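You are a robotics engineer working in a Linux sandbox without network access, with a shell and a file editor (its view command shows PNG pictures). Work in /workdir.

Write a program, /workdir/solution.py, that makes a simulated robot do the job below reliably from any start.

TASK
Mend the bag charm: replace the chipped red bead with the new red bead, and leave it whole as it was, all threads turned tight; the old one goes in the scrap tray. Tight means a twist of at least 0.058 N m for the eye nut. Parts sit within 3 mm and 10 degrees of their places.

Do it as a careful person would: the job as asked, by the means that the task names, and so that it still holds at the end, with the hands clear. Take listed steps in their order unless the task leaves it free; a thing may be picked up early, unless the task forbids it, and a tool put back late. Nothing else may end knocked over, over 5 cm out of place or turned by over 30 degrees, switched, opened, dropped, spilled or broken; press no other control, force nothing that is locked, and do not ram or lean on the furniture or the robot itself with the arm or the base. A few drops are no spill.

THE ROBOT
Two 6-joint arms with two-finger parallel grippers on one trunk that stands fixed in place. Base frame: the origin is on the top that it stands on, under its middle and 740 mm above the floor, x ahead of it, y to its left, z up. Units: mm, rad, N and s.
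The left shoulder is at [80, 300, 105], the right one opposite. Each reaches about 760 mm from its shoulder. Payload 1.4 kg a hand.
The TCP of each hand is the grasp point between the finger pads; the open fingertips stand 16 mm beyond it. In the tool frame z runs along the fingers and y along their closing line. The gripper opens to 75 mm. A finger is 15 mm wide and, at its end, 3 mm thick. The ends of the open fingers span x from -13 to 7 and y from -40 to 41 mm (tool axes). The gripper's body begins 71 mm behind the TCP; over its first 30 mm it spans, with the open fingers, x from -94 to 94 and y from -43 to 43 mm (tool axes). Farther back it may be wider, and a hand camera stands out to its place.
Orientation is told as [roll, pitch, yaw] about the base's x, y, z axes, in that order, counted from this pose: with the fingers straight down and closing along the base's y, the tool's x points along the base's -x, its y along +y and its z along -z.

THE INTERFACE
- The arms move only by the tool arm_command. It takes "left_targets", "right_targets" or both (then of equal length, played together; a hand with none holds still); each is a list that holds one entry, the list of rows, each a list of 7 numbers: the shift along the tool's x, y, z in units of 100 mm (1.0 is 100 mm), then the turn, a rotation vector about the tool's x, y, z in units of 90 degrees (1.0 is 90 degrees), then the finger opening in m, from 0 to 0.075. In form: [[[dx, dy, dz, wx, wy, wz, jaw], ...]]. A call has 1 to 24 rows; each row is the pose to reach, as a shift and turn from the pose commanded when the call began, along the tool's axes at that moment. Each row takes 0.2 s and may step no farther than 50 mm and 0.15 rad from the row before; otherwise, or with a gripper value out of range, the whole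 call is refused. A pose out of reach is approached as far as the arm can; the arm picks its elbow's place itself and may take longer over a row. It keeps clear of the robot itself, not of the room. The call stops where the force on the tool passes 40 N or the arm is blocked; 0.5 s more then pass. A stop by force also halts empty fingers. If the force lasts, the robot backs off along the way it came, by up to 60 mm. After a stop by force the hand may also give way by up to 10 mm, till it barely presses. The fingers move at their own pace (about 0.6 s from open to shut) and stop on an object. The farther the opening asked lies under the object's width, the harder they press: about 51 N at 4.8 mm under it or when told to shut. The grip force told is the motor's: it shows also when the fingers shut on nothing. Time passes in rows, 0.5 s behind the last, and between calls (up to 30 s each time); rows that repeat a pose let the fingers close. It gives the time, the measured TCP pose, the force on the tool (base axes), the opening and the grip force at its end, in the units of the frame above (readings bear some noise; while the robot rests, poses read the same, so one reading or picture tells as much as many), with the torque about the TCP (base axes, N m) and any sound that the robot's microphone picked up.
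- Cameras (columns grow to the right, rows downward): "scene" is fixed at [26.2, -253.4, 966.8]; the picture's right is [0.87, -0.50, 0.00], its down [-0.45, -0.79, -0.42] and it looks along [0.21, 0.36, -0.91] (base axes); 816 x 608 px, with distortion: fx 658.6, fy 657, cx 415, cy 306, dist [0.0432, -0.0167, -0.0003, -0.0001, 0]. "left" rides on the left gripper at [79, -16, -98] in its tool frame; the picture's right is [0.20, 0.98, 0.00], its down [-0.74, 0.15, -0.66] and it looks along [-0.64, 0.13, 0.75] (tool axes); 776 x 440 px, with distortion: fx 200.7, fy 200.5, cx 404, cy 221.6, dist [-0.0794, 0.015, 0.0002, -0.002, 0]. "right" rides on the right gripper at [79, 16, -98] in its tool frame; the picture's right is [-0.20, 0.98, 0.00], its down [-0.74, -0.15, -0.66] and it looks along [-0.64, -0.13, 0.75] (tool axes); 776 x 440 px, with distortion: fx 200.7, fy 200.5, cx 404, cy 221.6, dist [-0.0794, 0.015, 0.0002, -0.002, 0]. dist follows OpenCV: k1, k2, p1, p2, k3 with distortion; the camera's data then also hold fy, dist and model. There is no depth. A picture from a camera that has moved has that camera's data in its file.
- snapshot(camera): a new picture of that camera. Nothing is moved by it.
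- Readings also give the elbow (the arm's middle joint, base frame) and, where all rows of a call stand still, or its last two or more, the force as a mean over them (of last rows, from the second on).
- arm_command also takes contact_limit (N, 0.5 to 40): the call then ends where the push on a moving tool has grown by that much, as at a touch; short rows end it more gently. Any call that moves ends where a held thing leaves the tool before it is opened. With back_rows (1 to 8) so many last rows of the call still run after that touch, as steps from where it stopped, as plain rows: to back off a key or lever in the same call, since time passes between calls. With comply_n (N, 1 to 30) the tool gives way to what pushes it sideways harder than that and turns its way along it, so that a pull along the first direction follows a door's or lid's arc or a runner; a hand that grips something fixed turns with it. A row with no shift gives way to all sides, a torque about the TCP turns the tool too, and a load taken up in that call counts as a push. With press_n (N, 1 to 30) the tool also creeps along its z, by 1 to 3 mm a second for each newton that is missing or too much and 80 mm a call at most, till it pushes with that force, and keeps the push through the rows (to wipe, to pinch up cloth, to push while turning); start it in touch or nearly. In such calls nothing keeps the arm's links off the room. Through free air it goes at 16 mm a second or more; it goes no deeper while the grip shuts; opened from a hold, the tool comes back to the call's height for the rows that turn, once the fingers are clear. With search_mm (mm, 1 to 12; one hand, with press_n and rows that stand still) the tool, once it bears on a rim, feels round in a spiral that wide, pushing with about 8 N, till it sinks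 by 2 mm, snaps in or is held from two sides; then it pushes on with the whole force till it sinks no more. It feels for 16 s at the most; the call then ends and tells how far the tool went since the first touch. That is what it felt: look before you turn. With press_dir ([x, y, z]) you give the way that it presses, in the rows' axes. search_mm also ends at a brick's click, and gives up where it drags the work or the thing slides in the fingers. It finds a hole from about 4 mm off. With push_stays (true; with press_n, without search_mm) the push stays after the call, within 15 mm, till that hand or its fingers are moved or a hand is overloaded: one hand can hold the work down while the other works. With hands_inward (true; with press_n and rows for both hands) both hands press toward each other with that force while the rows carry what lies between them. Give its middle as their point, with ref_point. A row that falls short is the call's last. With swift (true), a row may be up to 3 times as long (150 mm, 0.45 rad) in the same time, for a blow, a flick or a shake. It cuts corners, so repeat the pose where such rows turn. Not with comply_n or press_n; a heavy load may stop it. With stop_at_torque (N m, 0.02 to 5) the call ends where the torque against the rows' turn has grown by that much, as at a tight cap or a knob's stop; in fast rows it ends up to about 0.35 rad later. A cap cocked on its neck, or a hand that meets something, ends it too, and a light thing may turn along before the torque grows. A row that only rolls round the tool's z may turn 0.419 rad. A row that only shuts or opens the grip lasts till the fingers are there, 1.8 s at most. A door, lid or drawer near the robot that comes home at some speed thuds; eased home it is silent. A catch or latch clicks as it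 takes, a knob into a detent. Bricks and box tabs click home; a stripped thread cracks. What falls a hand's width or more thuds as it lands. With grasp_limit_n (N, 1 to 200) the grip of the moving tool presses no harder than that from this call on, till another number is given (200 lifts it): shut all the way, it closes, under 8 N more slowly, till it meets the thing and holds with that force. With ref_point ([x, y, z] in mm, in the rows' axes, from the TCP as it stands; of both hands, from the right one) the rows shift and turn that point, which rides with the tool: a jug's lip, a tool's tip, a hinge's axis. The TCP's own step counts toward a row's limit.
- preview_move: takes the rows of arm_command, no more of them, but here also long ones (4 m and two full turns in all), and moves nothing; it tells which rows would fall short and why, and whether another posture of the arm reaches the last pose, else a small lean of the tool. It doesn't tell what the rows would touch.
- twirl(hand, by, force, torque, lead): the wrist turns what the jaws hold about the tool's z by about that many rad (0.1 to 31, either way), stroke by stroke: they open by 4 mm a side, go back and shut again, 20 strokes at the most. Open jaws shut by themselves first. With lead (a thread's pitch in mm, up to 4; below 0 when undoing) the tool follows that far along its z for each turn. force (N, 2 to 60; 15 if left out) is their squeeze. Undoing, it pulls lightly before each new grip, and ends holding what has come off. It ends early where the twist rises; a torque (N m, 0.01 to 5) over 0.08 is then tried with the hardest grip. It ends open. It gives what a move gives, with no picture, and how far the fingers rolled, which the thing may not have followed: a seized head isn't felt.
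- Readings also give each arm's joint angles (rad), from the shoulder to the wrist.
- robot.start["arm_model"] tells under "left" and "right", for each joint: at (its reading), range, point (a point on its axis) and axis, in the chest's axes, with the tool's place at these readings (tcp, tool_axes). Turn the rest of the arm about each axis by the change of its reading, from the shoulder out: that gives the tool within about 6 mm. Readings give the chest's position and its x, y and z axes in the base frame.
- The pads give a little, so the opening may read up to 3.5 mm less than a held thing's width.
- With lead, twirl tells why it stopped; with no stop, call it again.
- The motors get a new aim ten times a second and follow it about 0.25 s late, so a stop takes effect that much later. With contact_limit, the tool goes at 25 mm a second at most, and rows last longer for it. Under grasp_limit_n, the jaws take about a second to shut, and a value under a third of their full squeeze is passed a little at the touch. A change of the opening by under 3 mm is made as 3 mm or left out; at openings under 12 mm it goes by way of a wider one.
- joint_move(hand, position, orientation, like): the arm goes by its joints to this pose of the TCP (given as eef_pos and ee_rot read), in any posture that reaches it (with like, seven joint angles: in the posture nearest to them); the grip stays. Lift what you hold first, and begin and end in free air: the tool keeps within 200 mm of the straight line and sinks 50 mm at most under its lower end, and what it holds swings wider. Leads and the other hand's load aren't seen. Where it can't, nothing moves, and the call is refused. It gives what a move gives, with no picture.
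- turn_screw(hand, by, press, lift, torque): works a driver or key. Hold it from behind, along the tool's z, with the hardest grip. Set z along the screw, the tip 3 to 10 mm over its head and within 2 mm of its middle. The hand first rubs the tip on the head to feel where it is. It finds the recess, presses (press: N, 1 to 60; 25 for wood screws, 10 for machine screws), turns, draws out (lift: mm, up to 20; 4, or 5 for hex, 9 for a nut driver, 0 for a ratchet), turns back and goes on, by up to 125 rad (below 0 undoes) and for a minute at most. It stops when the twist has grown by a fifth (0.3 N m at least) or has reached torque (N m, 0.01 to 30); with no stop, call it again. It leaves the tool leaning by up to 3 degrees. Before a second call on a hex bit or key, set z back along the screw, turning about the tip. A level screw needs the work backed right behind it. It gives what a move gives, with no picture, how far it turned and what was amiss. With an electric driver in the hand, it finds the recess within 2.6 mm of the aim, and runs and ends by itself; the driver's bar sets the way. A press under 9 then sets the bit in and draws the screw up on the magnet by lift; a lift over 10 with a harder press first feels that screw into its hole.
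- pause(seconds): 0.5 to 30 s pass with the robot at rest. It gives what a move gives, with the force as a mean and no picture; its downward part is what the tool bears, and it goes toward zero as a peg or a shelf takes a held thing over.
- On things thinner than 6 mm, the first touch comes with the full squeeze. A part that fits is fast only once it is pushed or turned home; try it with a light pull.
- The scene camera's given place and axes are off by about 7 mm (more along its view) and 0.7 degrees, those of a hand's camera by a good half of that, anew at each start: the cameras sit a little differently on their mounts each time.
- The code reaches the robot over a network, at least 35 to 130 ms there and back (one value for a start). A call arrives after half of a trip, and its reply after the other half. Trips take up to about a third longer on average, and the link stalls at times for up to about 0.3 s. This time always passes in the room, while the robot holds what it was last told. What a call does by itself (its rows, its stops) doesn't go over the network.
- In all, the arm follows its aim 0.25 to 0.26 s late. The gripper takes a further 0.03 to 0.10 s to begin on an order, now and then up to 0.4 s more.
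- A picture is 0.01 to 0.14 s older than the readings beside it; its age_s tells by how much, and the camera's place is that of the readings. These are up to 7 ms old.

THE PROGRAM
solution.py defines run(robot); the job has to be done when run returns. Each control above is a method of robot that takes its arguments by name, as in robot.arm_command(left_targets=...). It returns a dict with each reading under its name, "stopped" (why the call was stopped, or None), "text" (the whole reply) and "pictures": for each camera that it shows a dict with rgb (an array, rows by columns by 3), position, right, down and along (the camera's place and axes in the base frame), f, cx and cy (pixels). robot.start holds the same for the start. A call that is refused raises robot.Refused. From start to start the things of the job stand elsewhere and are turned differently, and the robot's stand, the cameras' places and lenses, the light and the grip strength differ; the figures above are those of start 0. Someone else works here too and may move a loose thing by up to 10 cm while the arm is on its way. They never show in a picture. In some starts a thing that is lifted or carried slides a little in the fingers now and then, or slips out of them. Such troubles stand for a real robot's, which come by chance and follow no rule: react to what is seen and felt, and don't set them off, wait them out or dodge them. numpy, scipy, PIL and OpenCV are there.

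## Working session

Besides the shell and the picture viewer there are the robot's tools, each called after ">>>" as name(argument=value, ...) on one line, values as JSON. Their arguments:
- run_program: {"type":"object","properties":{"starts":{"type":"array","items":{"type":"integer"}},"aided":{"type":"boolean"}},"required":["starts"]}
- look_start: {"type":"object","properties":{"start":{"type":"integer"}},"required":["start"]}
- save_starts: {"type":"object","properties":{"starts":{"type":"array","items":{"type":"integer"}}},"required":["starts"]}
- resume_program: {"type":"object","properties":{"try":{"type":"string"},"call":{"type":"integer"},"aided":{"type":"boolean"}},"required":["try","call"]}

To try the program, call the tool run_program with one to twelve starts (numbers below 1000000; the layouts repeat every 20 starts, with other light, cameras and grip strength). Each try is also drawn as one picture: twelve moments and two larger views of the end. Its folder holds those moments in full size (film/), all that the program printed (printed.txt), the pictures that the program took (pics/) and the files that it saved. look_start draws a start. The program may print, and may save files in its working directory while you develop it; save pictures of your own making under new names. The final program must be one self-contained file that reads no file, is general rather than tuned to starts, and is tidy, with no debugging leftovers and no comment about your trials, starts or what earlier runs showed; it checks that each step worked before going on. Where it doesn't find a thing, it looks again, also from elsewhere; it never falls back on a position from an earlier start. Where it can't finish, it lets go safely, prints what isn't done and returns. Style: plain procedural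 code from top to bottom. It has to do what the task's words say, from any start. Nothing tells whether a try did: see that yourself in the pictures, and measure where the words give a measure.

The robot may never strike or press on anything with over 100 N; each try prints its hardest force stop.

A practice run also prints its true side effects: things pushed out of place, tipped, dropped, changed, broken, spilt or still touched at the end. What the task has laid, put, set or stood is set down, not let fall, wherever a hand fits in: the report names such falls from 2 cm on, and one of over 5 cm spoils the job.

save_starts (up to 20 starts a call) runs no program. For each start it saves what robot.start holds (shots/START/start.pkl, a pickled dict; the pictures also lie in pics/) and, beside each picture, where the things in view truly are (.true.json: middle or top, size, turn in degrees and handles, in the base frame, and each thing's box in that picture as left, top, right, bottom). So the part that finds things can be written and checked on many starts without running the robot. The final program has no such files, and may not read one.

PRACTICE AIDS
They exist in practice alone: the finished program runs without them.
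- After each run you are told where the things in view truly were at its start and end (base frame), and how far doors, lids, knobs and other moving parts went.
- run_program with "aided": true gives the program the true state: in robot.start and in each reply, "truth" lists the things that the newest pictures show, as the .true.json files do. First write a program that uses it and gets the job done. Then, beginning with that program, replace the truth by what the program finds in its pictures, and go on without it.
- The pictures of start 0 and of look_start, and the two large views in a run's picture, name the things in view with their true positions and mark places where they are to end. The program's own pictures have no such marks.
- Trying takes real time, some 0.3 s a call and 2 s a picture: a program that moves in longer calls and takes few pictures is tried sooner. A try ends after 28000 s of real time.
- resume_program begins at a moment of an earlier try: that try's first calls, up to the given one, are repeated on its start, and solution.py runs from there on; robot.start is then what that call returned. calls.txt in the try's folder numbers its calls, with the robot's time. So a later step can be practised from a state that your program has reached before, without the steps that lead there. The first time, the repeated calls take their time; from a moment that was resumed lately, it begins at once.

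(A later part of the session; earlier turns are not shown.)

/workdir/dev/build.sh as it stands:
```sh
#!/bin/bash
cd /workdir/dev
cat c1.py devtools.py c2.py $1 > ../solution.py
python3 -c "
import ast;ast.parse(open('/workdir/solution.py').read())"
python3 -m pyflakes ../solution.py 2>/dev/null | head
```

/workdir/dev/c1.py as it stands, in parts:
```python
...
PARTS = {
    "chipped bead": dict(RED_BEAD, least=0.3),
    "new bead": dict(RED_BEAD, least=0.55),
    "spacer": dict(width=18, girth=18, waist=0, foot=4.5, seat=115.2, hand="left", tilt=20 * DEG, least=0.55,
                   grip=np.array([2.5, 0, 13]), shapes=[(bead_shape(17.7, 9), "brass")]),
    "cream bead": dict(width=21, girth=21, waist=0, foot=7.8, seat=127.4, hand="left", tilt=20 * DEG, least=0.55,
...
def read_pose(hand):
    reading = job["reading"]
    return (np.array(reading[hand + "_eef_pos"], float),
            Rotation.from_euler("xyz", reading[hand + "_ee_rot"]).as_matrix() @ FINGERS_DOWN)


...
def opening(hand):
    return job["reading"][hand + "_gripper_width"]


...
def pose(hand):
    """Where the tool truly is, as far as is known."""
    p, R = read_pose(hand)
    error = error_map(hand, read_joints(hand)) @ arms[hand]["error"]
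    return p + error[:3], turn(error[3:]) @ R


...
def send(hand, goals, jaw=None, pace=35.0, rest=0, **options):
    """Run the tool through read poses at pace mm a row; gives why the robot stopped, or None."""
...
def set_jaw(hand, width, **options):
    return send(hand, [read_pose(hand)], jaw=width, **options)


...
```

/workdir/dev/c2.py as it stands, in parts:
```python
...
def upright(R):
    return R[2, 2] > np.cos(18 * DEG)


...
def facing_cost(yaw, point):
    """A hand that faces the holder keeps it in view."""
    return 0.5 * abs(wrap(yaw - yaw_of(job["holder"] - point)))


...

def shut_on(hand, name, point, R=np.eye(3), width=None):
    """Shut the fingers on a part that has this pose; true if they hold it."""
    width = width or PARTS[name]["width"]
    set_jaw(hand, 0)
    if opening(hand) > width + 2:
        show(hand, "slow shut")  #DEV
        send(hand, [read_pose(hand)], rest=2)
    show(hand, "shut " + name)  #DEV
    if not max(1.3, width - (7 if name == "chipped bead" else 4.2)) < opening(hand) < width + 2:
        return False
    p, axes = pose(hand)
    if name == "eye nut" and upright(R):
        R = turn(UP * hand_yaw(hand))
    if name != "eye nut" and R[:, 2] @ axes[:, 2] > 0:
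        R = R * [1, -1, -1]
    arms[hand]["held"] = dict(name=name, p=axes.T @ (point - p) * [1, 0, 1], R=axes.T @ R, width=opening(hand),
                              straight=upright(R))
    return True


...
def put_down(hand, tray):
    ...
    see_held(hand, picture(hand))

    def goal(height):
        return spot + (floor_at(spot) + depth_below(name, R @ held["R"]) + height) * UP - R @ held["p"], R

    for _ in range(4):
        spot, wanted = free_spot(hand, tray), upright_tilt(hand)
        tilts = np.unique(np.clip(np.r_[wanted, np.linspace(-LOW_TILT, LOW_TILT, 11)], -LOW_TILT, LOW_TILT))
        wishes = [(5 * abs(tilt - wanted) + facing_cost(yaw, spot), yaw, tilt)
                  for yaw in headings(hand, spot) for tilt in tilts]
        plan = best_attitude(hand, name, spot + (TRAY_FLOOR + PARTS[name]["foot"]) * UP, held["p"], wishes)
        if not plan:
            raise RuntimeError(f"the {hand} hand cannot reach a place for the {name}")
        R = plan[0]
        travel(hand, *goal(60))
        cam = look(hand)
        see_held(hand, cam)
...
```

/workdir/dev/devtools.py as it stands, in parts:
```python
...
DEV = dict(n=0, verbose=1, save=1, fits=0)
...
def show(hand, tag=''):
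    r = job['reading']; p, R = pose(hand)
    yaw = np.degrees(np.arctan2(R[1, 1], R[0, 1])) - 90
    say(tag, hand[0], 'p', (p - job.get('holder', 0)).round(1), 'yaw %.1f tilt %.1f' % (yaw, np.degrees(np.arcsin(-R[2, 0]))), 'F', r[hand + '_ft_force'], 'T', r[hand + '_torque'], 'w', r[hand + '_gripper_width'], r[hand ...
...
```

>>> run_program(starts=[62,63,64,68,71,74], aided=true)

```text
start 62: the program ran to its end; ended at 494 s after 392 calls; force stops 0; side effects: none; picture: runs/041_start62/film.png
truly, at the start (base frame, mm): wooden bead middle [255.0, 50.0, 50.0], turned -90.0 degrees; turquoise bead middle [255.0, 50.0, 69.0], turned -90.0 degrees; brass spacer bead middle [255.0, 50.0, 83.0], turned -90.0 degrees; red bead middle [276.0, -85.0, 16.0], turned -112.0 degrees; brass spacer bead middle [255.0, 50.0, 115.0], turned -90.0 degrees; cream bead middle [255.0, 50.0, 128.0], turned -90.0 degrees; eye nut middle [255.0, 50.0, 152.0], turned -90.0 degrees; chipped red bead middle [255.0, 50.0, 99.0], turned -90.0 degrees; charm scrap top [280.0, -210.0, 4.0], turned -90.0 degrees; bead sorting tray middle [285.0, 245.0, 5.0], turned -90.0 degrees; scrap tray middle [280.0, -210.0, 9.0], turned -90.0 degrees; new bead tray middle [276.0, -85.0, 5.0], turned -112.0 degrees; charm bar middle [255.0, 50.0, 80.0], turned -90.0 degrees; leaflet middle [627.0, 50.0, 203.0], turned -90.0 degrees
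truly, at the end (base frame, mm): wooden bead middle [255.0, 51.0, 50.0], turned -83.0 degrees; turquoise bead middle [255.0, 51.0, 69.0], turned -83.0 degrees; brass spacer bead middle [255.0, 51.0, 83.0], turned -83.0 degrees; red bead middle [255.0, 51.0, 99.0], turned -138.0 degrees; brass spacer bead middle [255.0, 51.0, 115.0], turned -26.0 degrees; cream bead middle [255.0, 51.0, 128.0], turned -76.0 degrees; eye nut middle [248.0, 82.0, 14.0], turned -54.0 degrees; chipped red bead middle [286.0, -203.0, 16.0], turned -76.0 degrees; charm scrap top [280.0, -210.0, 4.0], turned -90.0 degrees; bead sorting tray middle [286.0, 246.0, 5.0], turned -90.0 degrees; scrap tray middle [280.0, -210.0, 9.0], turned -90.0 degrees; charm bar middle [255.0, 50.0, 80.0], turned -89.0 degrees; new bead tray middle [276.0, -85.0, 5.0], turned -112.0 degrees; leaflet middle [627.0, 50.0, 203.0], turned -90.0 degrees
inject eye nut 0
Setback: the eye nut slipped out of the fingers.
inject spacer 5
Setback: the spacer slipped out of the fingers.
Setback: the eye nut is no longer where it was seen.
Setback: the eye nut is no longer where it was seen.
Setback: the eye nut is no longer where it was seen.
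Setback: the eye nut is no longer where it was seen.
Setback: the eye nut is no longer where it was seen.
Setback: the eye nut is no longer where it was seen.
Setback: the eye nut is no longer where it was seen.
Setback: the eye nut is no longer where it was seen.
Setback: the eye nut is no longer where it was seen.
Setback: the eye nut is no longer where it was seen.
Stopped: the eye nut could not be brought to its place. Not done: eye nut -> bar

start 63: the program ran to its end; ended at 805 s after 737 calls; force stops 0; side effects: none; picture: runs/041_start63/film.png
truly, at the start (base frame, mm): wooden bead middle [255.0, 100.0, 50.0], turned -90.0 degrees; turquoise bead middle [255.0, 100.0, 69.0], turned -90.0 degrees; brass spacer bead middle [255.0, 100.0, 83.0], turned -90.0 degrees; red bead middle [273.0, -17.0, 16.0], turned -89.0 degrees; brass spacer bead middle [255.0, 100.0, 115.0], turned -90.0 degrees; cream bead middle [255.0, 100.0, 128.0], turned -90.0 degrees; eye nut middle [255.0, 100.0, 152.0], turned -90.0 degrees; chipped red bead middle [255.0, 100.0, 99.0], turned -90.0 degrees; charm scrap top [280.0, -160.0, 4.0], turned -90.0 degrees; bead sorting tray middle [285.0, 295.0, 5.0], turned -90.0 degrees; scrap tray middle [280.0, -160.0, 9.0], turned -90.0 degrees; charm bar middle [255.0, 100.0, 80.0], turned -90.0 degrees; leaflet middle [627.0, 100.0, 203.0], turned -90.0 degrees; new bead tray middle [273.0, -17.0, 5.0], turned -89.0 degrees
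truly, at the end (base frame, mm): wooden bead middle [255.0, 100.0, 50.0], turned -84.0 degrees; turquoise bead middle [255.0, 100.0, 69.0], turned -84.0 degrees; brass spacer bead middle [255.0, 100.0, 83.0], turned -83.0 degrees; red bead middle [255.0, 101.0, 99.0], turned -117.0 degrees; brass spacer bead middle [255.0, 99.0, 115.0], turned -94.0 degrees; cream bead middle [254.0, 100.0, 128.0], turned -80.0 degrees; eye nut middle [258.0, 226.0, 12.0], turned -46.0 degrees; chipped red bead middle [283.0, -154.0, 16.0], turned -75.0 degrees; charm scrap top [280.0, -160.0, 4.0], turned -90.0 degrees; bead sorting tray middle [291.0, 302.0, 5.0], turned -89.0 degrees; scrap tray middle [280.0, -160.0, 9.0], turned -90.0 degrees; charm bar middle [255.0, 100.0, 80.0], turned -89.0 degrees; new bead tray middle [273.0, -17.0, 5.0], turned -89.0 degrees; leaflet middle [627.0, 100.0, 203.0], turned -90.0 degrees
inject spacer 5
Setback: the spacer slipped out of the fingers.
Setback: the eye nut is no longer where it was seen.
inject eye nut 7
Setback: the eye nut slipped out of the fingers.
Setback: the eye nut could not be picked up.
Setback: the eye nut could not be picked up.
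Setback: the eye nut is no longer where it was seen.
Setback: the eye nut is nowhere to be seen.
Setback: the eye nut is no longer where it was seen.
Stopped: the eye nut could not be brought to its place. Not done: eye nut -> bar

start 64: the program ran to its end; ended at 819 s after 579 calls; force stops 0; side effects: none; picture: runs/041_start64/film.png
truly, at the start (base frame, mm): wooden bead middle [255.0, 50.0, 50.0], turned -90.0 degrees; turquoise bead middle [255.0, 50.0, 69.0], turned -90.0 degrees; brass spacer bead middle [255.0, 50.0, 83.0], turned -90.0 degrees; red bead middle [292.0, -76.0, 16.0], turned -83.0 degrees; brass spacer bead middle [255.0, 50.0, 115.0], turned -90.0 degrees; cream bead middle [255.0, 50.0, 128.0], turned -90.0 degrees; eye nut middle [255.0, 50.0, 152.0], turned -90.0 degrees; chipped red bead middle [255.0, 50.0, 99.0], turned -90.0 degrees; charm scrap top [280.0, -210.0, 4.0], turned -90.0 degrees; bead sorting tray middle [285.0, 245.0, 5.0], turned -90.0 degrees; scrap tray middle [280.0, -210.0, 9.0], turned -90.0 degrees; new bead tray middle [292.0, -76.0, 5.0], turned -83.0 degrees; leaflet middle [616.0, 120.0, 203.0], turned -90.0 degrees; charm bar middle [255.0, 50.0, 80.0], turned -90.0 degrees
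truly, at the end (base frame, mm): wooden bead middle [255.0, 50.0, 50.0], turned -81.0 degrees; turquoise bead middle [255.0, 50.0, 69.0], turned -81.0 degrees; brass spacer bead middle [255.0, 50.0, 83.0], turned -82.0 degrees; red bead middle [255.0, 50.0, 99.0], turned -113.0 degrees; brass spacer bead middle [255.0, 50.0, 115.0], turned -32.0 degrees; cream bead middle [255.0, 50.0, 128.0], turned -77.0 degrees; eye nut middle [255.0, 50.0, 152.0], turned 92.0 degrees; chipped red bead middle [283.0, -205.0, 16.0], turned -73.0 degrees; charm scrap top [280.0, -210.0, 4.0], turned -90.0 degrees; bead sorting tray middle [284.0, 244.0, 5.0], turned -90.0 degrees; scrap tray middle [280.0, -210.0, 9.0], turned -90.0 degrees; charm bar middle [255.0, 50.0, 80.0], turned -91.0 degrees; new bead tray middle [292.0, -76.0, 5.0], turned -83.0 degrees; leaflet middle [616.0, 120.0, 203.0], turned -90.0 degrees
inject eye nut 0
Setback: the eye nut slipped out of the fingers.
inject spacer 5
Setback: the spacer slipped out of the fingers.
friction 0.022 13 felt [0.   0.1  0.12 0.1 ]
The eye nut is down on its seat and took a twist of 0.10 N m.
The charm is mended, and the chipped bead lies in the scrap tray.

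start 68: the program ran to its end; ended at 729 s after 584 calls; force stops 0; side effects: none; picture: runs/041_start68/film.png
truly, at the start (base frame, mm): wooden bead middle [255.0, 100.0, 50.0], turned -90.0 degrees; turquoise bead middle [255.0, 100.0, 69.0], turned -90.0 degrees; brass spacer bead middle [255.0, 100.0, 83.0], turned -90.0 degrees; red bead middle [211.0, -25.0, 16.0], turned -107.0 degrees; brass spacer bead middle [255.0, 100.0, 115.0], turned -90.0 degrees; cream bead middle [255.0, 100.0, 128.0], turned -90.0 degrees; eye nut middle [255.0, 100.0, 152.0], turned -90.0 degrees; chipped red bead middle [255.0, 100.0, 99.0], turned -90.0 degrees; charm scrap top [280.0, -160.0, 4.0], turned -90.0 degrees; bead sorting tray middle [285.0, 295.0, 5.0], turned -90.0 degrees; scrap tray middle [280.0, -160.0, 9.0], turned -90.0 degrees; charm bar middle [255.0, 100.0, 80.0], turned -90.0 degrees; leaflet middle [621.0, 76.0, 203.0], turned -89.0 degrees; new bead tray middle [211.0, -25.0, 5.0], turned -107.0 degrees
truly, at the end (base frame, mm): wooden bead middle [255.0, 100.0, 50.0], turned -93.0 degrees; turquoise bead middle [255.0, 100.0, 69.0], turned -93.0 degrees; brass spacer bead middle [255.0, 100.0, 83.0], turned -93.0 degrees; red bead middle [255.0, 100.0, 99.0], turned -130.0 degrees; brass spacer bead middle [255.0, 100.0, 115.0], turned -153.0 degrees; cream bead middle [255.0, 100.0, 128.0], turned -153.0 degrees; eye nut middle [255.0, 100.0, 152.0], turned -88.0 degrees; chipped red bead middle [282.0, -155.0, 16.0], turned -76.0 degrees; charm scrap top [280.0, -160.0, 4.0], turned -90.0 degrees; bead sorting tray middle [279.0, 300.0, 5.0], turned -89.0 degrees; scrap tray middle [280.0, -160.0, 9.0], turned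 -90.0 degrees; charm bar middle [255.0, 100.0, 80.0], turned -92.0 degrees; new bead tray middle [211.0, -25.0, 5.0], turned -107.0 degrees; leaflet middle [621.0, 76.0, 203.0], turned -89.0 degrees
inject spacer 2
Setback: the spacer slipped out of the fingers.
Setback: the cream bead is no longer where it was seen.
inject eye nut 7
Setback: the eye nut slipped out of the fingers.
Setback: something is in the way of the eye nut.
friction 0.022 13 felt [0.   0.12 0.12 0.11]
The eye nut is down on its seat and took a twist of 0.11 N m.
The charm is mended, and the chipped bead lies in the scrap tray.

start 71: the program ran to its end; ended at 645 s after 488 calls; force stops 0; side effects: none; picture: runs/041_start71/film.png
truly, at the start (base frame, mm): wooden bead middle [255.0, 50.0, 50.0], turned -90.0 degrees; turquoise bead middle [255.0, 50.0, 69.0], turned -90.0 degrees; brass spacer bead middle [255.0, 50.0, 83.0], turned -90.0 degrees; red bead middle [215.0, -86.0, 16.0], turned -86.0 degrees; brass spacer bead middle [255.0, 50.0, 115.0], turned -90.0 degrees; cream bead middle [255.0, 50.0, 128.0], turned -90.0 degrees; eye nut middle [255.0, 50.0, 152.0], turned -90.0 degrees; chipped red bead middle [255.0, 50.0, 99.0], turned -90.0 degrees; charm scrap top [280.0, -210.0, 4.0], turned -90.0 degrees; bead sorting tray middle [285.0, 245.0, 5.0], turned -90.0 degrees; scrap tray middle [280.0, -210.0, 9.0], turned -90.0 degrees; charm bar middle [255.0, 50.0, 80.0], turned -90.0 degrees; new bead tray middle [215.0, -86.0, 5.0], turned -86.0 degrees; leaflet middle [623.0, 69.0, 203.0], turned -90.0 degrees
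truly, at the end (base frame, mm): wooden bead middle [255.0, 50.0, 50.0], turned -92.0 degrees; turquoise bead middle [255.0, 50.0, 69.0], turned -92.0 degrees; brass spacer bead middle [255.0, 50.0, 83.0], turned -92.0 degrees; red bead middle [256.0, 50.0, 99.0], turned -106.0 degrees; brass spacer bead middle [256.0, 50.0, 115.0], turned 36.0 degrees; cream bead middle [255.0, 50.0, 128.0], turned -89.0 degrees; eye nut middle [255.0, 50.0, 152.0], turned -88.0 degrees; chipped red bead middle [285.0, -204.0, 16.0], turned -82.0 degrees; charm scrap top [280.0, -210.0, 4.0], turned -90.0 degrees; bead sorting tray middle [285.0, 246.0, 5.0], turned -90.0 degrees; scrap tray middle [280.0, -210.0, 9.0], turned -90.0 degrees; new bead tray middle [213.0, -86.0, 5.0], turned -86.0 degrees; charm bar middle [255.0, 50.0, 80.0], turned -92.0 degrees; leaflet middle [623.0, 69.0, 203.0], turned -90.0 degrees
inject new bead 4
Setback: the new bead slipped out of the fingers.
inject spacer 5
Setback: the spacer slipped out of the fingers.
friction 0.020 13 felt [0.   0.1  0.15 0.15]
The eye nut is down on its seat and took a twist of 0.15 N m.
The charm is mended, and the chipped bead lies in the scrap tray.

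start 74: the program ran to its end; ended at 746 s after 572 calls; force stops 0; side effects: charm scrap was pushed out of place; picture: runs/041_start74/film.png
truly, at the start (base frame, mm): wooden bead middle [205.0, 100.0, 50.0], turned -90.0 degrees; turquoise bead middle [205.0, 100.0, 69.0], turned -90.0 degrees; brass spacer bead middle [205.0, 100.0, 83.0], turned -90.0 degrees; red bead middle [208.0, -42.0, 16.0], turned -106.0 degrees; brass spacer bead middle [205.0, 100.0, 115.0], turned -90.0 degrees; cream bead middle [205.0, 100.0, 128.0], turned -90.0 degrees; eye nut middle [205.0, 100.0, 152.0], turned -90.0 degrees; chipped red bead middle [205.0, 100.0, 99.0], turned -90.0 degrees; charm scrap top [230.0, -160.0, 4.0], turned -90.0 degrees; bead sorting tray middle [235.0, 295.0, 5.0], turned -90.0 degrees; scrap tray middle [230.0, -160.0, 9.0], turned -90.0 degrees; leaflet middle [570.0, 117.0, 203.0], turned -89.0 degrees; charm bar middle [205.0, 100.0, 80.0], turned -90.0 degrees; new bead tray middle [208.0, -42.0, 5.0], turned -106.0 degrees
truly, at the end (base frame, mm): wooden bead middle [205.0, 100.0, 50.0], turned -87.0 degrees; turquoise bead middle [205.0, 100.0, 69.0], turned -87.0 degrees; brass spacer bead middle [205.0, 100.0, 83.0], turned -88.0 degrees; red bead middle [205.0, 100.0, 99.0], turned 67.0 degrees; brass spacer bead middle [205.0, 100.0, 115.0], turned -89.0 degrees; cream bead middle [205.0, 100.0, 128.0], turned -87.0 degrees; eye nut middle [205.0, 100.0, 152.0], turned -90.0 degrees; chipped red bead middle [224.0, -113.0, 20.0], turned -86.0 degrees; charm scrap top [244.0, -99.0, 10.0], turned -34.0 degrees; bead sorting tray middle [238.0, 299.0, 5.0], turned -90.0 degrees; charm bar middle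 [205.0, 100.0, 80.0], turned -92.0 degrees; scrap tray middle [244.0, -99.0, 15.0], turned -34.0 degrees; leaflet middle [570.0, 117.0, 203.0], turned -89.0 degrees; new bead tray middle [209.0, -28.0, 5.0], turned -97.0 degrees
inject new bead 4
Setback: the new bead slipped out of the fingers.
Setback: something is in the way of the new bead.
Setback: the new bead could not be picked up.
Setback: the new bead could not be picked up.
inject eye nut 7
Setback: the eye nut slipped out of the fingers.
friction 0.033 13 felt [0.   0.1  0.11 0.1 ]
The eye nut is down on its seat and took a twist of 0.10 N m.
The charm is mended, and the chipped bead lies in the scrap tray.
```

```bash
cd /workdir; echo 62; grep -v "FIT" runs/041_start62/say.txt | sed -n '/CHECKPOINT 1 /,$p' | cut -c1-170 | head -50; grep -v FIT runs/041_start62/say.txt | grep -A8 "INJECT eye" | cut -c1-170; echo 74; grep -v "FIT" runs/041_start74/say.txt | sed -n '/INJECT new/,/CHECKPOINT 3/p' | cut -c1-200 | head -90
```

```text
62
[ 390.1 c328] CHECKPOINT 1 328
[ 390.1 c329] ATTITUDE left eye nut -106 38 0.0 11.5
[ 393.8 c331] LOOSE eye nut [-8.47 29.02 13.57] [-0.64 -0.7  -0.32] 0.46
[ 393.8 c331] SETBACK the eye nut is no longer where it was seen
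[ 393.8 c332] CAND eye nut [-11.23  28.96  12.42] [-0.83 -0.51 -0.21] 0.55 0.87 True
[ 399.2 c334] CAND eye nut [-11.72  29.02  13.7 ] [-0.82 -0.52 -0.23] 0.73 0.69 False
[ 399.2 c335] ATTITUDE left eye nut -98 38 0.0 14.6
[ 403.9 c337] LOOSE eye nut [-10.98  30.75  12.49] [-0.81 -0.52 -0.29] 0.52
[ 403.9 c337] SETBACK the eye nut is no longer where it was seen
[ 403.9 c338] CAND eye nut [-9.59 28.53 13.57] [-0.69 -0.63 -0.37] 0.51 0.84 True
[ 407.8 c340] CAND eye nut [-11.8   30.98  16.05] [-0.86 -0.46 -0.22] 0.63 0.74 False
[ 407.8 c341] ATTITUDE left eye nut -106 38 0.0 15.9
[ 411.1 c343] LOOSE eye nut [-10.86  34.22  14.83] [-0.82 -0.5  -0.28] 0.51
[ 411.1 c343] SETBACK the eye nut is no longer where it was seen
[ 411.1 c344] CAND eye nut [-11.25  29.96  12.99] [-0.83 -0.5  -0.23] 0.5 0.88 True
[ 415.6 c346] CAND eye nut [-12.07  29.84  13.96] [-0.84 -0.52  0.17] 0.61 0.61 False
[ 415.6 c347] ATTITUDE left eye nut -90 38 0.0 14.8
[ 419.3 c349] LOOSE eye nut [-10.85  25.95  14.31] [-0.84 -0.53  0.1 ] 0.24
[ 419.3 c349] SETBACK the eye nut is no longer where it was seen
[ 419.3 c350] CAND eye nut [-11.12  36.25  15.63] [-0.88  0.36  0.3 ] 0.5 0.86 True
[ 424.6 c352] CAND eye nut [-11.39  28.94  12.84] [-0.66 -0.7  -0.27] 0.67 0.64 False
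[ 424.6 c353] ATTITUDE left eye nut -74 38 0.0 16.1
[ 428.8 c355] LOOSE eye nut [-11.46  29.88  12.02] [-0.78 -0.59 -0.2 ] 0.45
[ 428.8 c355] SETBACK the eye nut is no longer where it was seen
[ 428.8 c356] CAND eye nut [-11.74  30.84  12.08] [-0.86 -0.48 -0.17] 0.5 0.7 True
[ 428.8 c356] CAND eye nut [-11.61  31.29  12.59] [-0.99 -0.02  0.15] 0.47 0.72 True
[ 432.9 c358] CAND eye nut [-13.65  29.63  14.83] [-0.92 -0.39 -0.08] 0.54 0.86 False
[ 435.5 c360] CAND eye nut [-13.46  37.09  15.25] [-0.98  0.05  0.2 ] 0.51 0.64 False
[ 439.2 c362] CAND eye nut [-11.15  31.    12.63] [-0.86 -0.48 -0.16] 0.62 0.87 False
[ 442.7 c364] CAND eye nut [-11.8   29.07  12.73] [-0.81 -0.58  0.03] 0.7 0.65 False
[ 442.7 c365] ATTITUDE left eye nut -98 38 0.0 17.7
[ 446.7 c367] LOOSE eye nut [-11.41  28.2   13.07] [-0.81 -0.56 -0.17] 0.29
[ 446.7 c367] SETBACK the eye nut is no longer where it was seen
[ 446.7 c368] CAND eye nut [-11.12  29.38  12.56] [-0.84 -0.51 -0.21] 0.5 0.88 True
[ 452.1 c370] CAND eye nut [-11.52  29.03  13.07] [-0.87 -0.49 -0.11] 0.77 0.71 False
[ 452.1 c371] ATTITUDE left eye nut -90 38 0.0 20.2
[ 456.7 c373] LOOSE eye nut [-10.87  29.35  12.11] [-0.84 -0.51 -0.16] 0.46
[ 456.7 c373] SETBACK the eye nut is no longer where it was seen
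[ 456.7 c374] CAND eye nut [-10.69  36.37  14.22] [-0.88  0.41  0.25] 0.53 0.86 True
[ 463.2 c376] CAND eye nut [-12.85  28.24  15.03] [-0.86 -0.52 -0.02] 0.81 0.71 False
[ 463.2 c377] ATTITUDE left eye nut -91 38 0.0 21.2
[ 468.9 c379] LOOSE eye nut [-11.88  30.17  14.61] [-0.85 -0.49 -0.21] 0.35
[ 468.9 c379] SETBACK the eye nut is no longer where it was seen
[ 468.9 c380] CAND eye nut [-10.58  37.54  14.13] [-0.86  0.44  0.26] 0.47 0.82 True
[ 473.3 c382] CAND eye nut [-11.67  29.31  12.85] [-0.83 -0.55  0.13] 0.72 0.61 False
[ 473.3 c383] ATTITUDE left eye nut -90 38 0.0 21.5
[ 477.3 c385] LOOSE eye nut [-10.4   25.88  13.33] [-0.83 -0.55  0.11] 0.3
[ 477.3 c385] SETBACK the eye nut is no longer where it was seen
[ 477.3 c386] CAND eye nut [-11.13  35.5   15.34] [-0.9   0.37  0.25] 0.51 0.92 True
[ 482.5 c388] CAND eye nut [-11.48  29.1   12.48] [-0.66 -0.69 -0.3 ] 0.68 0.63 False
[ 200.4 c128] INJECT eye nut 0 6 19
[ 205.3 c129] TEXT ['heard: thud'] None
[ 205.3 c129] SETBACK the eye nut slipped out of the fingers
[ 205.3 c130] CAND eye nut [-12.15  31.85  13.89] [-0.87 -0.48 -0.14] 0.74 0.69 False
[ 208.7 c132] SEATED eye nut [-0.1  -0.02 -1.9 ] 0.0 0.0
[ 211.0 c134] CAND eye nut [-11.73  29.12  13.83] [-0.67 -0.7  -0.25] 0.7 0.63 False
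[ 211.0 c134] CHECKPOINT 7 134
[ 219.6 c143] shut cream bead l p [ -2.    3.  139.1] yaw -52.4 tilt 20.0 F [-0.1, 0.5, 0.0] T [0.01, 0.0, 0.05] w 18.4 58.3 
[ 220.5 c144] LIFTED [0.05 0.1  9.04]
74
[ 308.7 c240] INJECT new bead 4 4 10
[ 311.4 c241] TEXT ['heard: thud'] None
[ 311.4 c241] SETBACK the new bead slipped out of the fingers
[ 314.6 c244] CAND new bead [  44.58 -195.74   12.51] [-0.52 -0.38  0.77] 0.69 0.88 True
[ 314.6 c245] ATTITUDE right new bead 24 8 0.0 0.9
[ 318.8 c247] LOOSE new bead [  44.52 -197.21   12.4 ] [-0.44 -0.4   0.8 ] 0.79
[ 320.6 c249] LOOSE new bead [  44.97 -197.02   12.78] [-0.45 -0.44  0.78] 0.78
[ 327.2 c251] shut new bead r p [  44.3 -198.5   25. ] yaw 23.6 tilt 7.0 F [-0.9, -1.3, 1.0] T [0.0, -0.03, 0.01] w 26.6 51.9 
[ 328.5 c253] HELD new bead [-3.01  1.04 11.7 ] [-25.89 -25.02] 0.77 26.6
[ 328.5 c254] HELD new bead [-3.14  1.12 11.86] [-26.07 -24.72] 0.79 26.6
[ 328.5 c255] ATTITUDE right new bead 132 -30 0.0 0.9
[ 333.5 c257] HELD new bead [-3.33  1.24 12.15] [10.48  6.84] 0.76 26.6
[ 335.3 c259] HELD new bead [-3.86  1.48 12.87] [7.74 8.47] 0.78 26.6
[ 337.8 c262] TOUCH [43.29 42.77 42.21 41.36] [-1.3, -2.7, 4.2]
[ 338.6 c263] PUT new bead [  12.95 -142.38   29.36] [0.12 0.15 0.98]
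[ 339.8 c264] SETBACK something is in the way of the new bead
[ 339.8 c265] HELD new bead [-3.7   1.4  12.64] [8.64 8.95] 0.79 26.6
[ 339.8 c273] ATTITUDE right new bead 60 -15 0.0 1.5
[ 342.1 c274] TEXT ['right hand out of reach, approached as far as the arm can: row 3 (row 3: joint 4 at its end (1 is at the shoulder); short by 11.0 mm and 0.035 rad)'] None
[ 342.1 c274] TRAVEL SHORT out of reach [-1.24  3.34 21.25]
[ 343.3 c275] TEXT ['right hand out of reach, approached as far as the arm can: row 2 (row 2: joint 4 at its end (1 is at the shoulder); short by 6.0 mm and 0.035 rad)'] None
[ 343.3 c275] TRAVEL SHORT out of reach [-1.56  2.27 24.56]
[ 346.9 c277] HELD new bead [-3.5   1.34 12.47] [  1.96 -17.26] 0.77 26.6
[ 348.7 c279] HELD new bead [-3.79  1.39 12.77] [  3.3  -16.55] 0.87 26.6
[ 351.3 c282] TOUCH [41.97 41.71 41.51 41.22] [1.8, 4.3, 6.0]
[ 352.1 c283] PUT new bead [   6.95 -141.88   28.7 ] [ 0.06 -0.29  0.96]
[ 354.5 c286] CAND new bead [  26.53 -214.14   18.77] [ 0. -0.  1.] 0.87 0.88 True
[ 354.5 c287] ATTITUDE right new bead 80 28 2.0 1.0
[ 357.9 c289] LOOSE new bead [  27.32 -212.75   19.68] [ 0.   -0.01  1.  ] 0.68
[ 359.9 c291] LOOSE new bead [  26.84 -214.4    19.84] [-0.   -0.01  1.  ] 0.35
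[ 361.4 c292] SETBACK the new bead could not be picked up
[ 361.4 c293] CAND new bead [  26.92 -211.66   19.22] [-0. -0.  1.] 0.67 0.75 True
[ 361.4 c294] ATTITUDE right new bead 88 28 0.0 1.3
[ 363.7 c296] LOOSE new bead [  26.3  -212.48   19.94] [-0. -0.  1.] 0.67
[ 365.5 c298] LOOSE new bead [  26.27 -213.45   20.28] [-0. -0.  1.] 0.48
[ 367.0 c299] SETBACK the new bead could not be picked up
[ 367.0 c300] CAND new bead [  26.53 -211.13   19.15] [ 0. -0.  1.] 0.68 0.76 True
[ 370.1 c302] CAND new bead [  26.7  -211.11   17.88] [ 0. -0.  1.] 0.86 0.72 False
[ 370.1 c302] CAND new bead [ -6.21 -96.72  14.01] [-0.  0.  1.] 0.82 0.86 False
[ 373.8 c304] CAND new bead [  26.95 -212.09   17.98] [0.62 0.4  0.68] 0.56 0.91 False
[ 373.8 c304] CAND new bead [ -6.47 -97.38  13.19] [-0.  0.  1.] 0.77 0.91 True
[ 373.8 c305] ATTITUDE right new bead 42 28 0.0 0.5
[ 377.6 c307] LOOSE new bead [ -3.   -99.41  14.55] [0. 0. 1.] 0.78
[ 379.4 c309] LOOSE new bead [ -2.58 -99.11  16.3 ] [ 0. -0.  1.] 0.7
[ 382.4 c312] shut new bead r p [  -5.8 -101.5   26.2] yaw 41.8 tilt 28.1 F [-0.3, -1.9, -0.5] T [0.05, 0.01, -0.02] w 25.1 52.3 
[ 383.8 c314] HELD new bead [ 1.54  0.12 10.62] [0.45 1.27] 0.7 25.1
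[ 386.4 c316] HELD new bead [ 1.78  0.52 11.45] [-0.83 -0.9 ] 0.57 25.1
[ 389.0 c320] HELD new bead [2.08 0.04 9.81] [0.18 0.42] 0.61 25.1
[ 391.6 c324] HELD new bead [2.23 0.14 9.67] [-0.25 -0.14] 0.71 25.1
[ 394.1 c328] HELD new bead [2.48 0.07 9.33] [-0.07 -0.21] 0.72 25.1
[ 396.2 c329] PUSH new bead (0, 0) [-1.31  0.53  3.99] [-0.12  3.69  0.93] [1.1, 2.8, 4.3]
[ 396.2 c330] HELD new bead [2.56 0.2  9.26] [-0.49 -1.11] 0.66 25.1
[ 396.2 c330] ON TIP [-0.64  3.76  1.15] [ 0.4   0.8  -0.45]
[ 400.1 c335] HELD new bead [ 1.4  -0.2  10.73] [0.09 0.09] 0.61 25.1
[ 402.6 c339] HELD new bead [ 1.57 -0.06 10.66] [-0.12 -0.16] 0.68 25.1
[ 404.7 c340] PUSH new bead (0, 0) [ 0.14 -0.45  5.13] [ 0.58  1.8  -6.55] [0.9, 0.3, 1.8]
[ 407.0 c341] TEXT ["stopped in row 8 (right hand): the force on the tool changed by as much as was asked; the commanded pose now lies on the row's line, as far along as the tool got"] stopped in row 
[ 407.0 c341] SEAT [ 1.34  4.37 49.47] [0.0, -1.6, 0.4]
[ 408.9 c342] TEXT ["stopped in row 6 (right hand): the force on the tool changed by as much as was asked; the commanded pose now lies on the row's line, as far along as the tool got"] stopped in row 
[ 408.9 c342] SEAT [ 2.07  4.88 49.8 ] [-0.7, -0.7, -0.1]
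[ 411.1 c343] TEXT ["stopped in row 8 (right hand): the force on the tool changed by as much as was asked; the commanded pose now lies on the row's line, as far along as the tool got"] stopped in row 
[ 411.1 c343] SEAT [ 3.24  4.97 49.77] [0.7, -0.1, 1.4]
[ 413.3 c346] SEATED new bead [-0.7   0.24  0.73] 0.98 0.91
[ 413.3 c346] CHECKPOINT 3 346
```

```bash
cd /workdir; echo 63; grep -v "FIT" runs/041_start63/say.txt | sed -n '/INJECT eye/,$p' | grep -v "CAND.* 0\.[0-4][0-9]* -\?[0-9.]* \(True\|False\)" | cut -c1-190 | head -120
```

```text
63
[ 394.1 c336] INJECT eye nut 7 0 13
[ 397.8 c337] SETBACK the eye nut slipped out of the fingers
[ 397.8 c338] CAND eye nut [-29.01 145.51  10.2 ] [-0.63  0.75 -0.2 ] 0.67 0.61 True
[ 397.8 c342] ATTITUDE left eye nut -49 23 0.0 3.5
[ 401.8 c344] LOOSE eye nut [-28.7  146.66   9.54] [-0.59  0.79 -0.15] 0.69
[ 403.5 c346] LOOSE eye nut [-27.89 146.83   9.31] [-0.6   0.78 -0.15] 0.57
[ 407.1 c350] shut eye nut l p [-20.9 136.3  23.9] yaw -48.6 tilt 23.0 F [0.0, 0.3, -0.2] T [0.0, -0.02, -0.09] w 13.8 52.4 
[ 408.4 c352] HELD eye nut [17.21  0.    8.49] [-34.76  44.78] 0.46 13.8
[ 408.4 c353] HELD eye nut [17.21  0.    8.49] [-34.76  44.78] 0.47 13.8
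[ 408.4 c354] ATTITUDE left eye nut 54 -38 0.0 5.1
[ 413.6 c356] HELD eye nut [17.42  0.11  7.25] [-25.15 -26.86] 0.71 13.8
[ 413.6 c356] RECT 140 0.51 0.68
[ 413.6 c356] TRAY sorting tray [ 24. 198.   0.] 2 True
[ 415.5 c358] HELD eye nut [17.22 -0.07  7.56] [-23.91 -27.59] 0.73 13.8
[ 418.8 c362] TOUCH [28.63 27.07 25.99 26.11 26.15] [2.7, -0.4, 1.7]
[ 419.6 c363] PUT eye nut [  6.52 130.76  31.07] [-0.42 -0.48  0.77]
[ 421.9 c366] CAND eye nut [  3.81 114.5    9.4 ] [-0.49 -0.85 -0.2 ] 0.73 0.62 True
[ 421.9 c367] ATTITUDE left eye nut 50 38 0.0 3.5
[ 426.1 c369] LOOSE eye nut [  5.17 115.26   7.32] [-0.48 -0.86 -0.14] 0.68
[ 428.0 c371] LOOSE eye nut [  4.25 114.49   6.34] [-0.52 -0.84 -0.17] 0.54
[ 429.5 c372] SETBACK the eye nut could not be picked up
[ 429.5 c373] CAND eye nut [  6.08 117.15   6.68] [-0.52 -0.84 -0.17] 0.6 0.79 True
[ 429.5 c374] ATTITUDE left eye nut 43 38 0.0 4.5
[ 432.1 c376] LOOSE eye nut [  7.69 118.12   4.9 ] [-0.47 -0.86 -0.18] 0.71
[ 434.0 c378] LOOSE eye nut [  7.25 116.97   4.78] [-0.49 -0.85 -0.19] 0.57
[ 437.4 c382] shut eye nut l p [ 12.2 128.3  20.4] yaw 42.9 tilt 39.0 F [-1.6, -3.5, 7.9] T [0.08, 0.0, 0.04] w 16.1 51.6 
[ 438.8 c384] HELD eye nut [18.65 -0.    4.98] [-28.12 -49.03] 0.25 16.1
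[ 438.8 c385] HELD eye nut [18.65 -0.    4.98] [-28.12 -49.03] 0.26 16.1
[ 438.8 c386] ATTITUDE left eye nut -2 -23 0.0 4.3
[ 442.9 c388] HELD eye nut [18.65 -0.    4.98] [-36.28 -15.78] 0.22 16.1
[ 442.9 c388] RECT 140 0.72 0.76
[ 442.9 c388] TRAY sorting tray [ 30. 195.   0.] 2 True
[ 445.0 c390] HELD eye nut [18.65 -0.    4.98] [-35.53 -15.99] 0.34 13.0
[ 450.8 c397] TOUCH [32.86 31.14 29.12 25.89 23.67 22.56 22.56 22.36] [0.7, 0.2, 4.0]
[ 451.6 c398] PUT eye nut [ 13.16 130.33  25.58] [-0.62 -0.28  0.73]
[ 453.9 c401] CAND eye nut [ -0.89 135.93  10.33] [-0.92  0.2  -0.33] 0.78 0.66 True
[ 453.9 c402] ATTITUDE left eye nut -9 38 0.0 2.2
[ 457.8 c404] LOOSE eye nut [ -1.74 135.83   9.51] [-0.97  0.13 -0.2 ] 0.72
[ 459.8 c406] LOOSE eye nut [ -2.72 135.83   9.  ] [-0.95  0.16 -0.27] 0.65
[ 463.2 c410] shut eye nut l p [  6.8 134.   23.6] yaw -9.3 tilt 38.2 F [0.0, -0.5, -0.5] T [0.0, -0.02, 0.02] w 13.8 51.9 
[ 464.6 c412] HELD eye nut [16.07 -0.06  5.28] [-54.16   9.12] 0.68 13.8
[ 464.6 c413] HELD eye nut [16.03 -0.04  5.34] [-54.05   9.36] 0.66 13.8
[ 464.6 c414] ATTITUDE left eye nut -3 -23 0.0 4.8
[ 468.0 c416] HELD eye nut [14.47 -0.3   6.27] [-41.26   3.32] 0.71 13.8
[ 468.0 c416] RECT 140 0.72 0.74
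[ 468.0 c416] TRAY sorting tray [ 30. 198.   0.] 2 True
[ 470.0 c418] HELD eye nut [14.51 -0.24  5.75] [-40.53   2.55] 0.78 13.8
[ 474.9 c424] TOUCH [35.12 32.56 30.21 27.16 26.75 26.65 26.66] [3.4, -0.3, 3.4]
[ 475.6 c425] PUT eye nut [  2.63 131.74  27.1 ] [-0.71  0.04  0.7 ]
[ 478.0 c428] CAND eye nut [-15.78 133.03   9.89] [-0.99  0.12 -0.11] 0.75 0.74 True
[ 478.0 c429] ATTITUDE left eye nut -3 38 0.0 1.6
[ 481.9 c431] LOOSE eye nut [-16.87 133.24   9.69] [-0.98  0.09 -0.15] 0.75
[ 483.7 c433] LOOSE eye nut [-13.97 133.35   9.47] [-0.98  0.08 -0.16] 0.69
[ 485.5 c435] shut eye nut l p [ -5.2 132.8  21.8] yaw -3.2 tilt 38.0 F [-0.4, -1.9, 1.0] T [0.02, 0.09, 0.03] w 13.5 52.1 
[ 486.9 c437] HELD eye nut [15.13  0.51  3.14] [-56.45   4.84] 0.58 13.5
[ 486.9 c438] HELD eye nut [15.3   0.66  2.88] [-56.37   5.02] 0.58 13.5
[ 486.9 c439] ATTITUDE left eye nut -1 -23 0.0 4.2
[ 490.4 c441] HELD eye nut [13.8   0.17  4.29] [-35.86   2.97] 0.76 13.5
[ 490.4 c441] RECT 140 0.74 0.76
[ 490.4 c441] TRAY sorting tray [ 30. 198.   0.] 2 True
[ 492.3 c443] HELD eye nut [14.1   0.22  3.61] [-33.89   3.26] 0.77 13.5
[ 497.9 c450] TOUCH [32.98 31.35 29.72 27.48 25.35 24.12 24.01 23.89] [2.5, -1.5, 3.8]
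[ 498.7 c451] PUT eye nut [  9.87 132.32  26.32] [-0.59  0.06  0.81]
[ 501.1 c454] CAND eye nut [ -8.87 137.33   9.01] [-0.98  0.05 -0.18] 0.76 0.78 True
[ 501.1 c455] ATTITUDE left eye nut -1 38 0.0 1.6
[ 504.8 c457] LOOSE eye nut [ -7.15 138.     8.69] [-0.99  0.07 -0.13] 0.76
[ 506.5 c459] LOOSE eye nut [ -6.29 137.45   8.91] [-0.98  0.04 -0.19] 0.58
[ 509.1 c462] shut eye nut l p [  2.9 137.   22. ] yaw -1.7 tilt 38.1 F [-0.2, -0.1, 1.4] T [-0.02, 0.01, -0.01] w 13.5 51.6 
[ 510.5 c464] HELD eye nut [15.28  0.81  2.48] [-56.61   3.14] 0.56 13.5
[ 510.5 c465] HELD eye nut [15.2   0.84  2.51] [-56.74   3.51] 0.56 13.5
[ 510.5 c466] ATTITUDE left eye nut -1 -23 0.0 4.0
[ 513.9 c468] HELD eye nut [15.2   0.84  2.51] [-35.02   2.39] 0.43 13.5
[ 513.9 c468] RECT 140 0.74 0.76
[ 513.9 c468] TRAY sorting tray [ 30. 198.   0.] 2 True
[ 515.9 c470] HELD eye nut [15.2   0.84  2.51] [-34.21   2.49] 0.39 13.5
[ 521.7 c477] TOUCH [31.47 29.53 28.   25.87 23.64 23.51 23.42 23.31] [2.4, 0.4, 4.7]
[ 522.5 c478] PUT eye nut [ 12.07 131.23  27.34] [-0.6   0.05  0.8 ]
[ 524.8 c481] CAND eye nut [ -3.38 127.57   7.23] [-0.96 -0.26 -0.13] 0.79 0.76 True
[ 524.8 c482] ATTITUDE left eye nut 12 38 0.0 1.7
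[ 528.5 c484] LOOSE eye nut [  0.49 128.6    7.92] [-0.97 -0.18 -0.18] 0.72
[ 530.3 c486] LOOSE eye nut [  0.21 127.05   7.54] [-0.94 -0.21 -0.27] 0.68
[ 533.8 c490] shut eye nut l p [  9.4 130.2  21.5] yaw 12.6 tilt 37.9 F [-0.3, 0.2, 0.3] T [0.05, -0.04, 0.04] w 13.8 51.5 
[ 535.1 c492] HELD eye nut [15.96 -0.01  5.17] [-53.45 -11.84] 0.55 13.8
[ 535.1 c493] HELD eye nut [16.    0.11  5.24] [-53.12 -11.58] 0.55 13.8
[ 535.1 c494] ATTITUDE left eye nut 7 -23 0.0 5.1
[ 538.8 c496] HELD eye nut [14.85 -0.01  5.53] [-42.18  -4.66] 0.84 13.8
[ 538.8 c496] RECT 140 0.7 0.74
[ 538.8 c496] TRAY sorting tray [ 27. 201.   0.] 2 True
[ 540.7 c498] HELD eye nut [15.43  0.29  4.04] [-40.6   -4.89] 0.67 13.8
[ 546.3 c505] TOUCH [33.69 31.21 29.37 25.37 24.23 23.29 23.19 22.77] [3.2, -0.9, 3.3]
[ 547.0 c506] PUT eye nut [  9.03 134.92  25.37] [-0.71 -0.09  0.7 ]
[ 549.4 c509] CAND eye nut [ -7.8  130.09  11.39] [-0.94 -0.33  0.09] 0.82 0.8 True
[ 549.4 c510] ATTITUDE left eye nut 21 38 0.0 1.2
[ 553.2 c512] LOOSE eye nut [ -5.39 130.47  11.78] [-0.96 -0.29  0.04] 0.73
[ 554.9 c514] LOOSE eye nut [ -3.28 131.08  12.57] [-0.92 -0.33  0.23] 0.6
[ 558.3 c518] shut eye nut l p [  8.2 133.8  21.3] yaw 20.7 tilt 38.7 F [-0.9, -1.3, 5.3] T [0.09, 0.08, 0.03] w 13.8 51.9 
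[ 559.7 c520] HELD eye nut [13.93  0.02 -1.06] [-52.11 -19.08] 0.56 13.8
[ 559.7 c521] HELD eye nut [13.9   0.05 -1.01] [-52.08 -19.  ] 0.61 13.8
[ 559.7 c522] ATTITUDE left eye nut -9 -23 0.0 2.1
[ 563.3 c524] HELD eye nut [13.9   0.05 -1.01] [-15.92   3.28] 0.48 13.8
[ 563.3 c524] RECT 140 0.74 0.78
[ 563.3 c524] TRAY sorting tray [ 27. 201.   0.] 2 True
[ 565.3 c526] HELD eye nut [13.9   0.05 -1.01] [-15.05   3.52] 0.41 13.8
[ 570.2 c532] TOUCH [30.37 28.62 26.36 24.71 23.28 23.07 22.97] [2.4, -1.0, 3.5]
[ 571.0 c533] PUT eye nut [  8.18 135.21  29.56] [-0.26  0.06  0.96]
[ 573.4 c536] CAND eye nut [-15.9  127.54   6.13] [-0.99 -0.12 -0.02] 0.71 0.76 True
[ 573.4 c537] ATTITUDE left eye nut 3 38 2.6 5.1
[ 577.1 c539] LOOSE eye nut [-15.56 128.3    6.67] [-0.96 -0.1  -0.28] 0.67
[ 578.8 c541] LOOSE eye nut [-12.81 128.41   6.76] [-0.95 -0.1  -0.3 ] 0.64
[ 582.5 c545] shut eye nut l p [ -5.4 129.9  23.9] yaw 3.2 tilt 37.7 F [0.2, -0.8, -0.2] T [0.0, 0.02, -0.03] w 13.8 51.4 
[ 583.8 c547] HELD eye nut [16.53  0.05  8.08] [-53.99  -5.49] 0.64 13.8
[ 583.8 c548] HELD eye nut [16.77  0.05  7.7 ] [-53.65  -5.43] 0.65 13.8
[ 583.8 c549] ATTITUDE left eye nut 15 -23 0.0 5.5
[ 587.2 c551] HELD eye nut [16.42  0.1   7.59] [-40.74 -13.63] 0.52 13.8
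[ 587.2 c551] RECT 140 0.66 0.69
[ 587.2 c551] TRAY sorting tray [ 30. 204.   0.] 2 True
[ 589.2 c553] HELD eye nut [16.39  0.12  6.81] [-40.39 -13.88] 0.7 13.8
[ 595.6 c561] TOUCH [33.69 32.66 30.71 28.87 27.12 24.87 23.52 23.1  23.29] [-0.5, -0.5, 4.1]
[ 596.4 c562] PUT eye nut [ 11.34 137.63  23.75] [-0.7  -0.24  0.67]
[ 598.8 c565] CAND eye nut [ -6.3  131.02   6.91] [-0.97 -0.23 -0.07] 0.72 0.78 True
```

```bash
cd /workdir; grep -h "TRAY scrap" runs/041_start74/say.txt | cut -c1-120; grep -h "TRAY scrap" runs/0{27,35,40}_start*/say.txt | awk '{print $(NF-1)}' | sort -n | uniq -c | tr '\n' ';'; echo; for p in "new bead" "chipped bead" "spacer" "cream bead" "eye nut"; do echo -n "$p: "; grep -h "shut $p" runs/0{24,27,35,40}_start*/say.txt | sed 's/.* w \([0-9.]*\) .*/\1/' | sort -n | awk '{a[NR]=$1} END{print a[1],a[2],a[int(NR/2)],a[NR-2],a[NR-1],a[NR],NR}'; done; ls runs/041_start74/pics | head -100 | tr '\n' ' '
```

```text
[   4.8 c6] TRAY scrap tray [  36. -252.    0.] 2 True
[ 287.2 c215] TRAY scrap tray [  36. -252.    0.] 2 True
[ 738.9 c568] TRAY scrap tray [  51. -192.    0.] 58 True
      9 -6;     30 -2;     42 2;      4 86;
new bead: 23.5 23.6 24.2 25.5 25.5 25.6 32
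chipped bead: 23.7 23.7 25.1 25.5 25.6 25.6 32
spacer: 15.1 15.1 15.5 16.6 16.7 16.7 64
cream bead: 17.9 17.9 18.4 19.4 19.5 19.5 68
eye nut: 2.5 2.5 2.8 3.1 3.1 3.1 833
000_left.json 000_left.png 000_right.json 000_right.png 000_scene.json 000_scene.png 002_left.json 002_left.png 003_left.json 003_left.png 005_right.json 005_right.png 006_right.json 006_right.png 008_right.json 008_right.png 012_right.json 012_right.png 016_left.json 016_left.png 018_left.json 018_left.png 021_left.json 021_left.png 023_left.json 023_left.png 025_left.json 025_left.png 032_left.json 032_left.png 041_left.json 041_left.png 051_left.json 051_left.png 059_left.json 059_left.png 067_left.json 067_left.png 075_left.json 075_left.png 082_left.json 082_left.png 089_left.json 089_left.png 093_left.json 093_left.png 101_left.json 101_left.png 106_left.json 106_left.png 112_left.json 112_left.png 116_left.json 116_left.png 122_left.json 122_left.png 127_left.json 127_left.png 133_left.json 133_left.png 137_left.json 137_left.png 143_left.json 143_left.png 145_left.json 145_left.png 146_left.json 146_left.png 150_left.json 150_left.png 152_left.json 152_left.png 161_left.json 161_left.png 164_left.json 164_left.png 166_left.json 166_left.png 171_left.json 171_left.png 173_left.json 173_left.png 175_left.json 175_left.png 176_left.json 176_left.png 180_left.json 180_left.png 182_left.json 182_left.png 192_left.json 192_left.png 195_left.json 195_left.png 197_left.json 197_left.png 203_left.json 203_left.png 205_left.json 205_left.png 
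```

```bash
cd /workdir/dev; python3 - <<'EOF'
s=open('c2.py').read()
old=s[s.index('def shut_on('):s.index('    p, axes = pose(hand)\n    if name == "eye nut" and upright(R):')]
new='''def shut_on(hand, name, point, R=np.eye(3), width=None):
    """Shut the fingers on a part that has this pose; true if they hold it and nothing else."""
    width = width or PARTS[name]["width"]
    least, most = (1.3, 5) if width < 6 else (width - (7 if name == "chipped bead" else 4.2), width - 0.6)
    set_jaw(hand, 0)
    if opening(hand) > most:
        show(hand, "slow shut")  #DEV
        send(hand, [read_pose(hand)], rest=2)
    show(hand, "shut " + name)  #DEV
    if not least < opening(hand) < most:
        return False
'''
s=s.replace(old,new)
old='wishes = [(5 * abs(tilt - wanted) + facing_cost(yaw, spot), yaw, tilt)'
assert old in s
s=s.replace(old,'wishes = [(14 * abs(tilt - wanted) + facing_cost(yaw, spot), yaw, tilt)')
open('c2.py','w').write(s)
EOF
cd ..; grep -h "shut .* w " runs/0*_start*/say.txt | grep -v "slow" | sed 's/.*shut \([a-z ]*\) [lr] p.* w \([0-9.]*\) \([0-9.]*\).*/\1|\2|\3/' | awk -F'|' '{w=($1=="new bead"||$1=="chipped bead")?27:($1=="spacer"?18:($1=="cream bead"?21:15)); if ($2>w-1.2) print}' | sort | uniq -c; grep -h "shut .* w " runs/0{24,27,35,40}_start*/say.txt | sed 's/.* w \([0-9.]*\) \([0-9.]*\).*/\2/' | sort -n | sed -n '1p;$p'; bash dev/build.sh x_slip.py
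```

```text
      1 eye nut|16.1|51.6
      1 eye nut|17.6|57.8
      1 eye nut|17.6|57.9
      1 eye nut|18.0|57.8
      1 eye nut|18.0|58.4
      1 new bead|26.6|51.9
49.1
59.8
```

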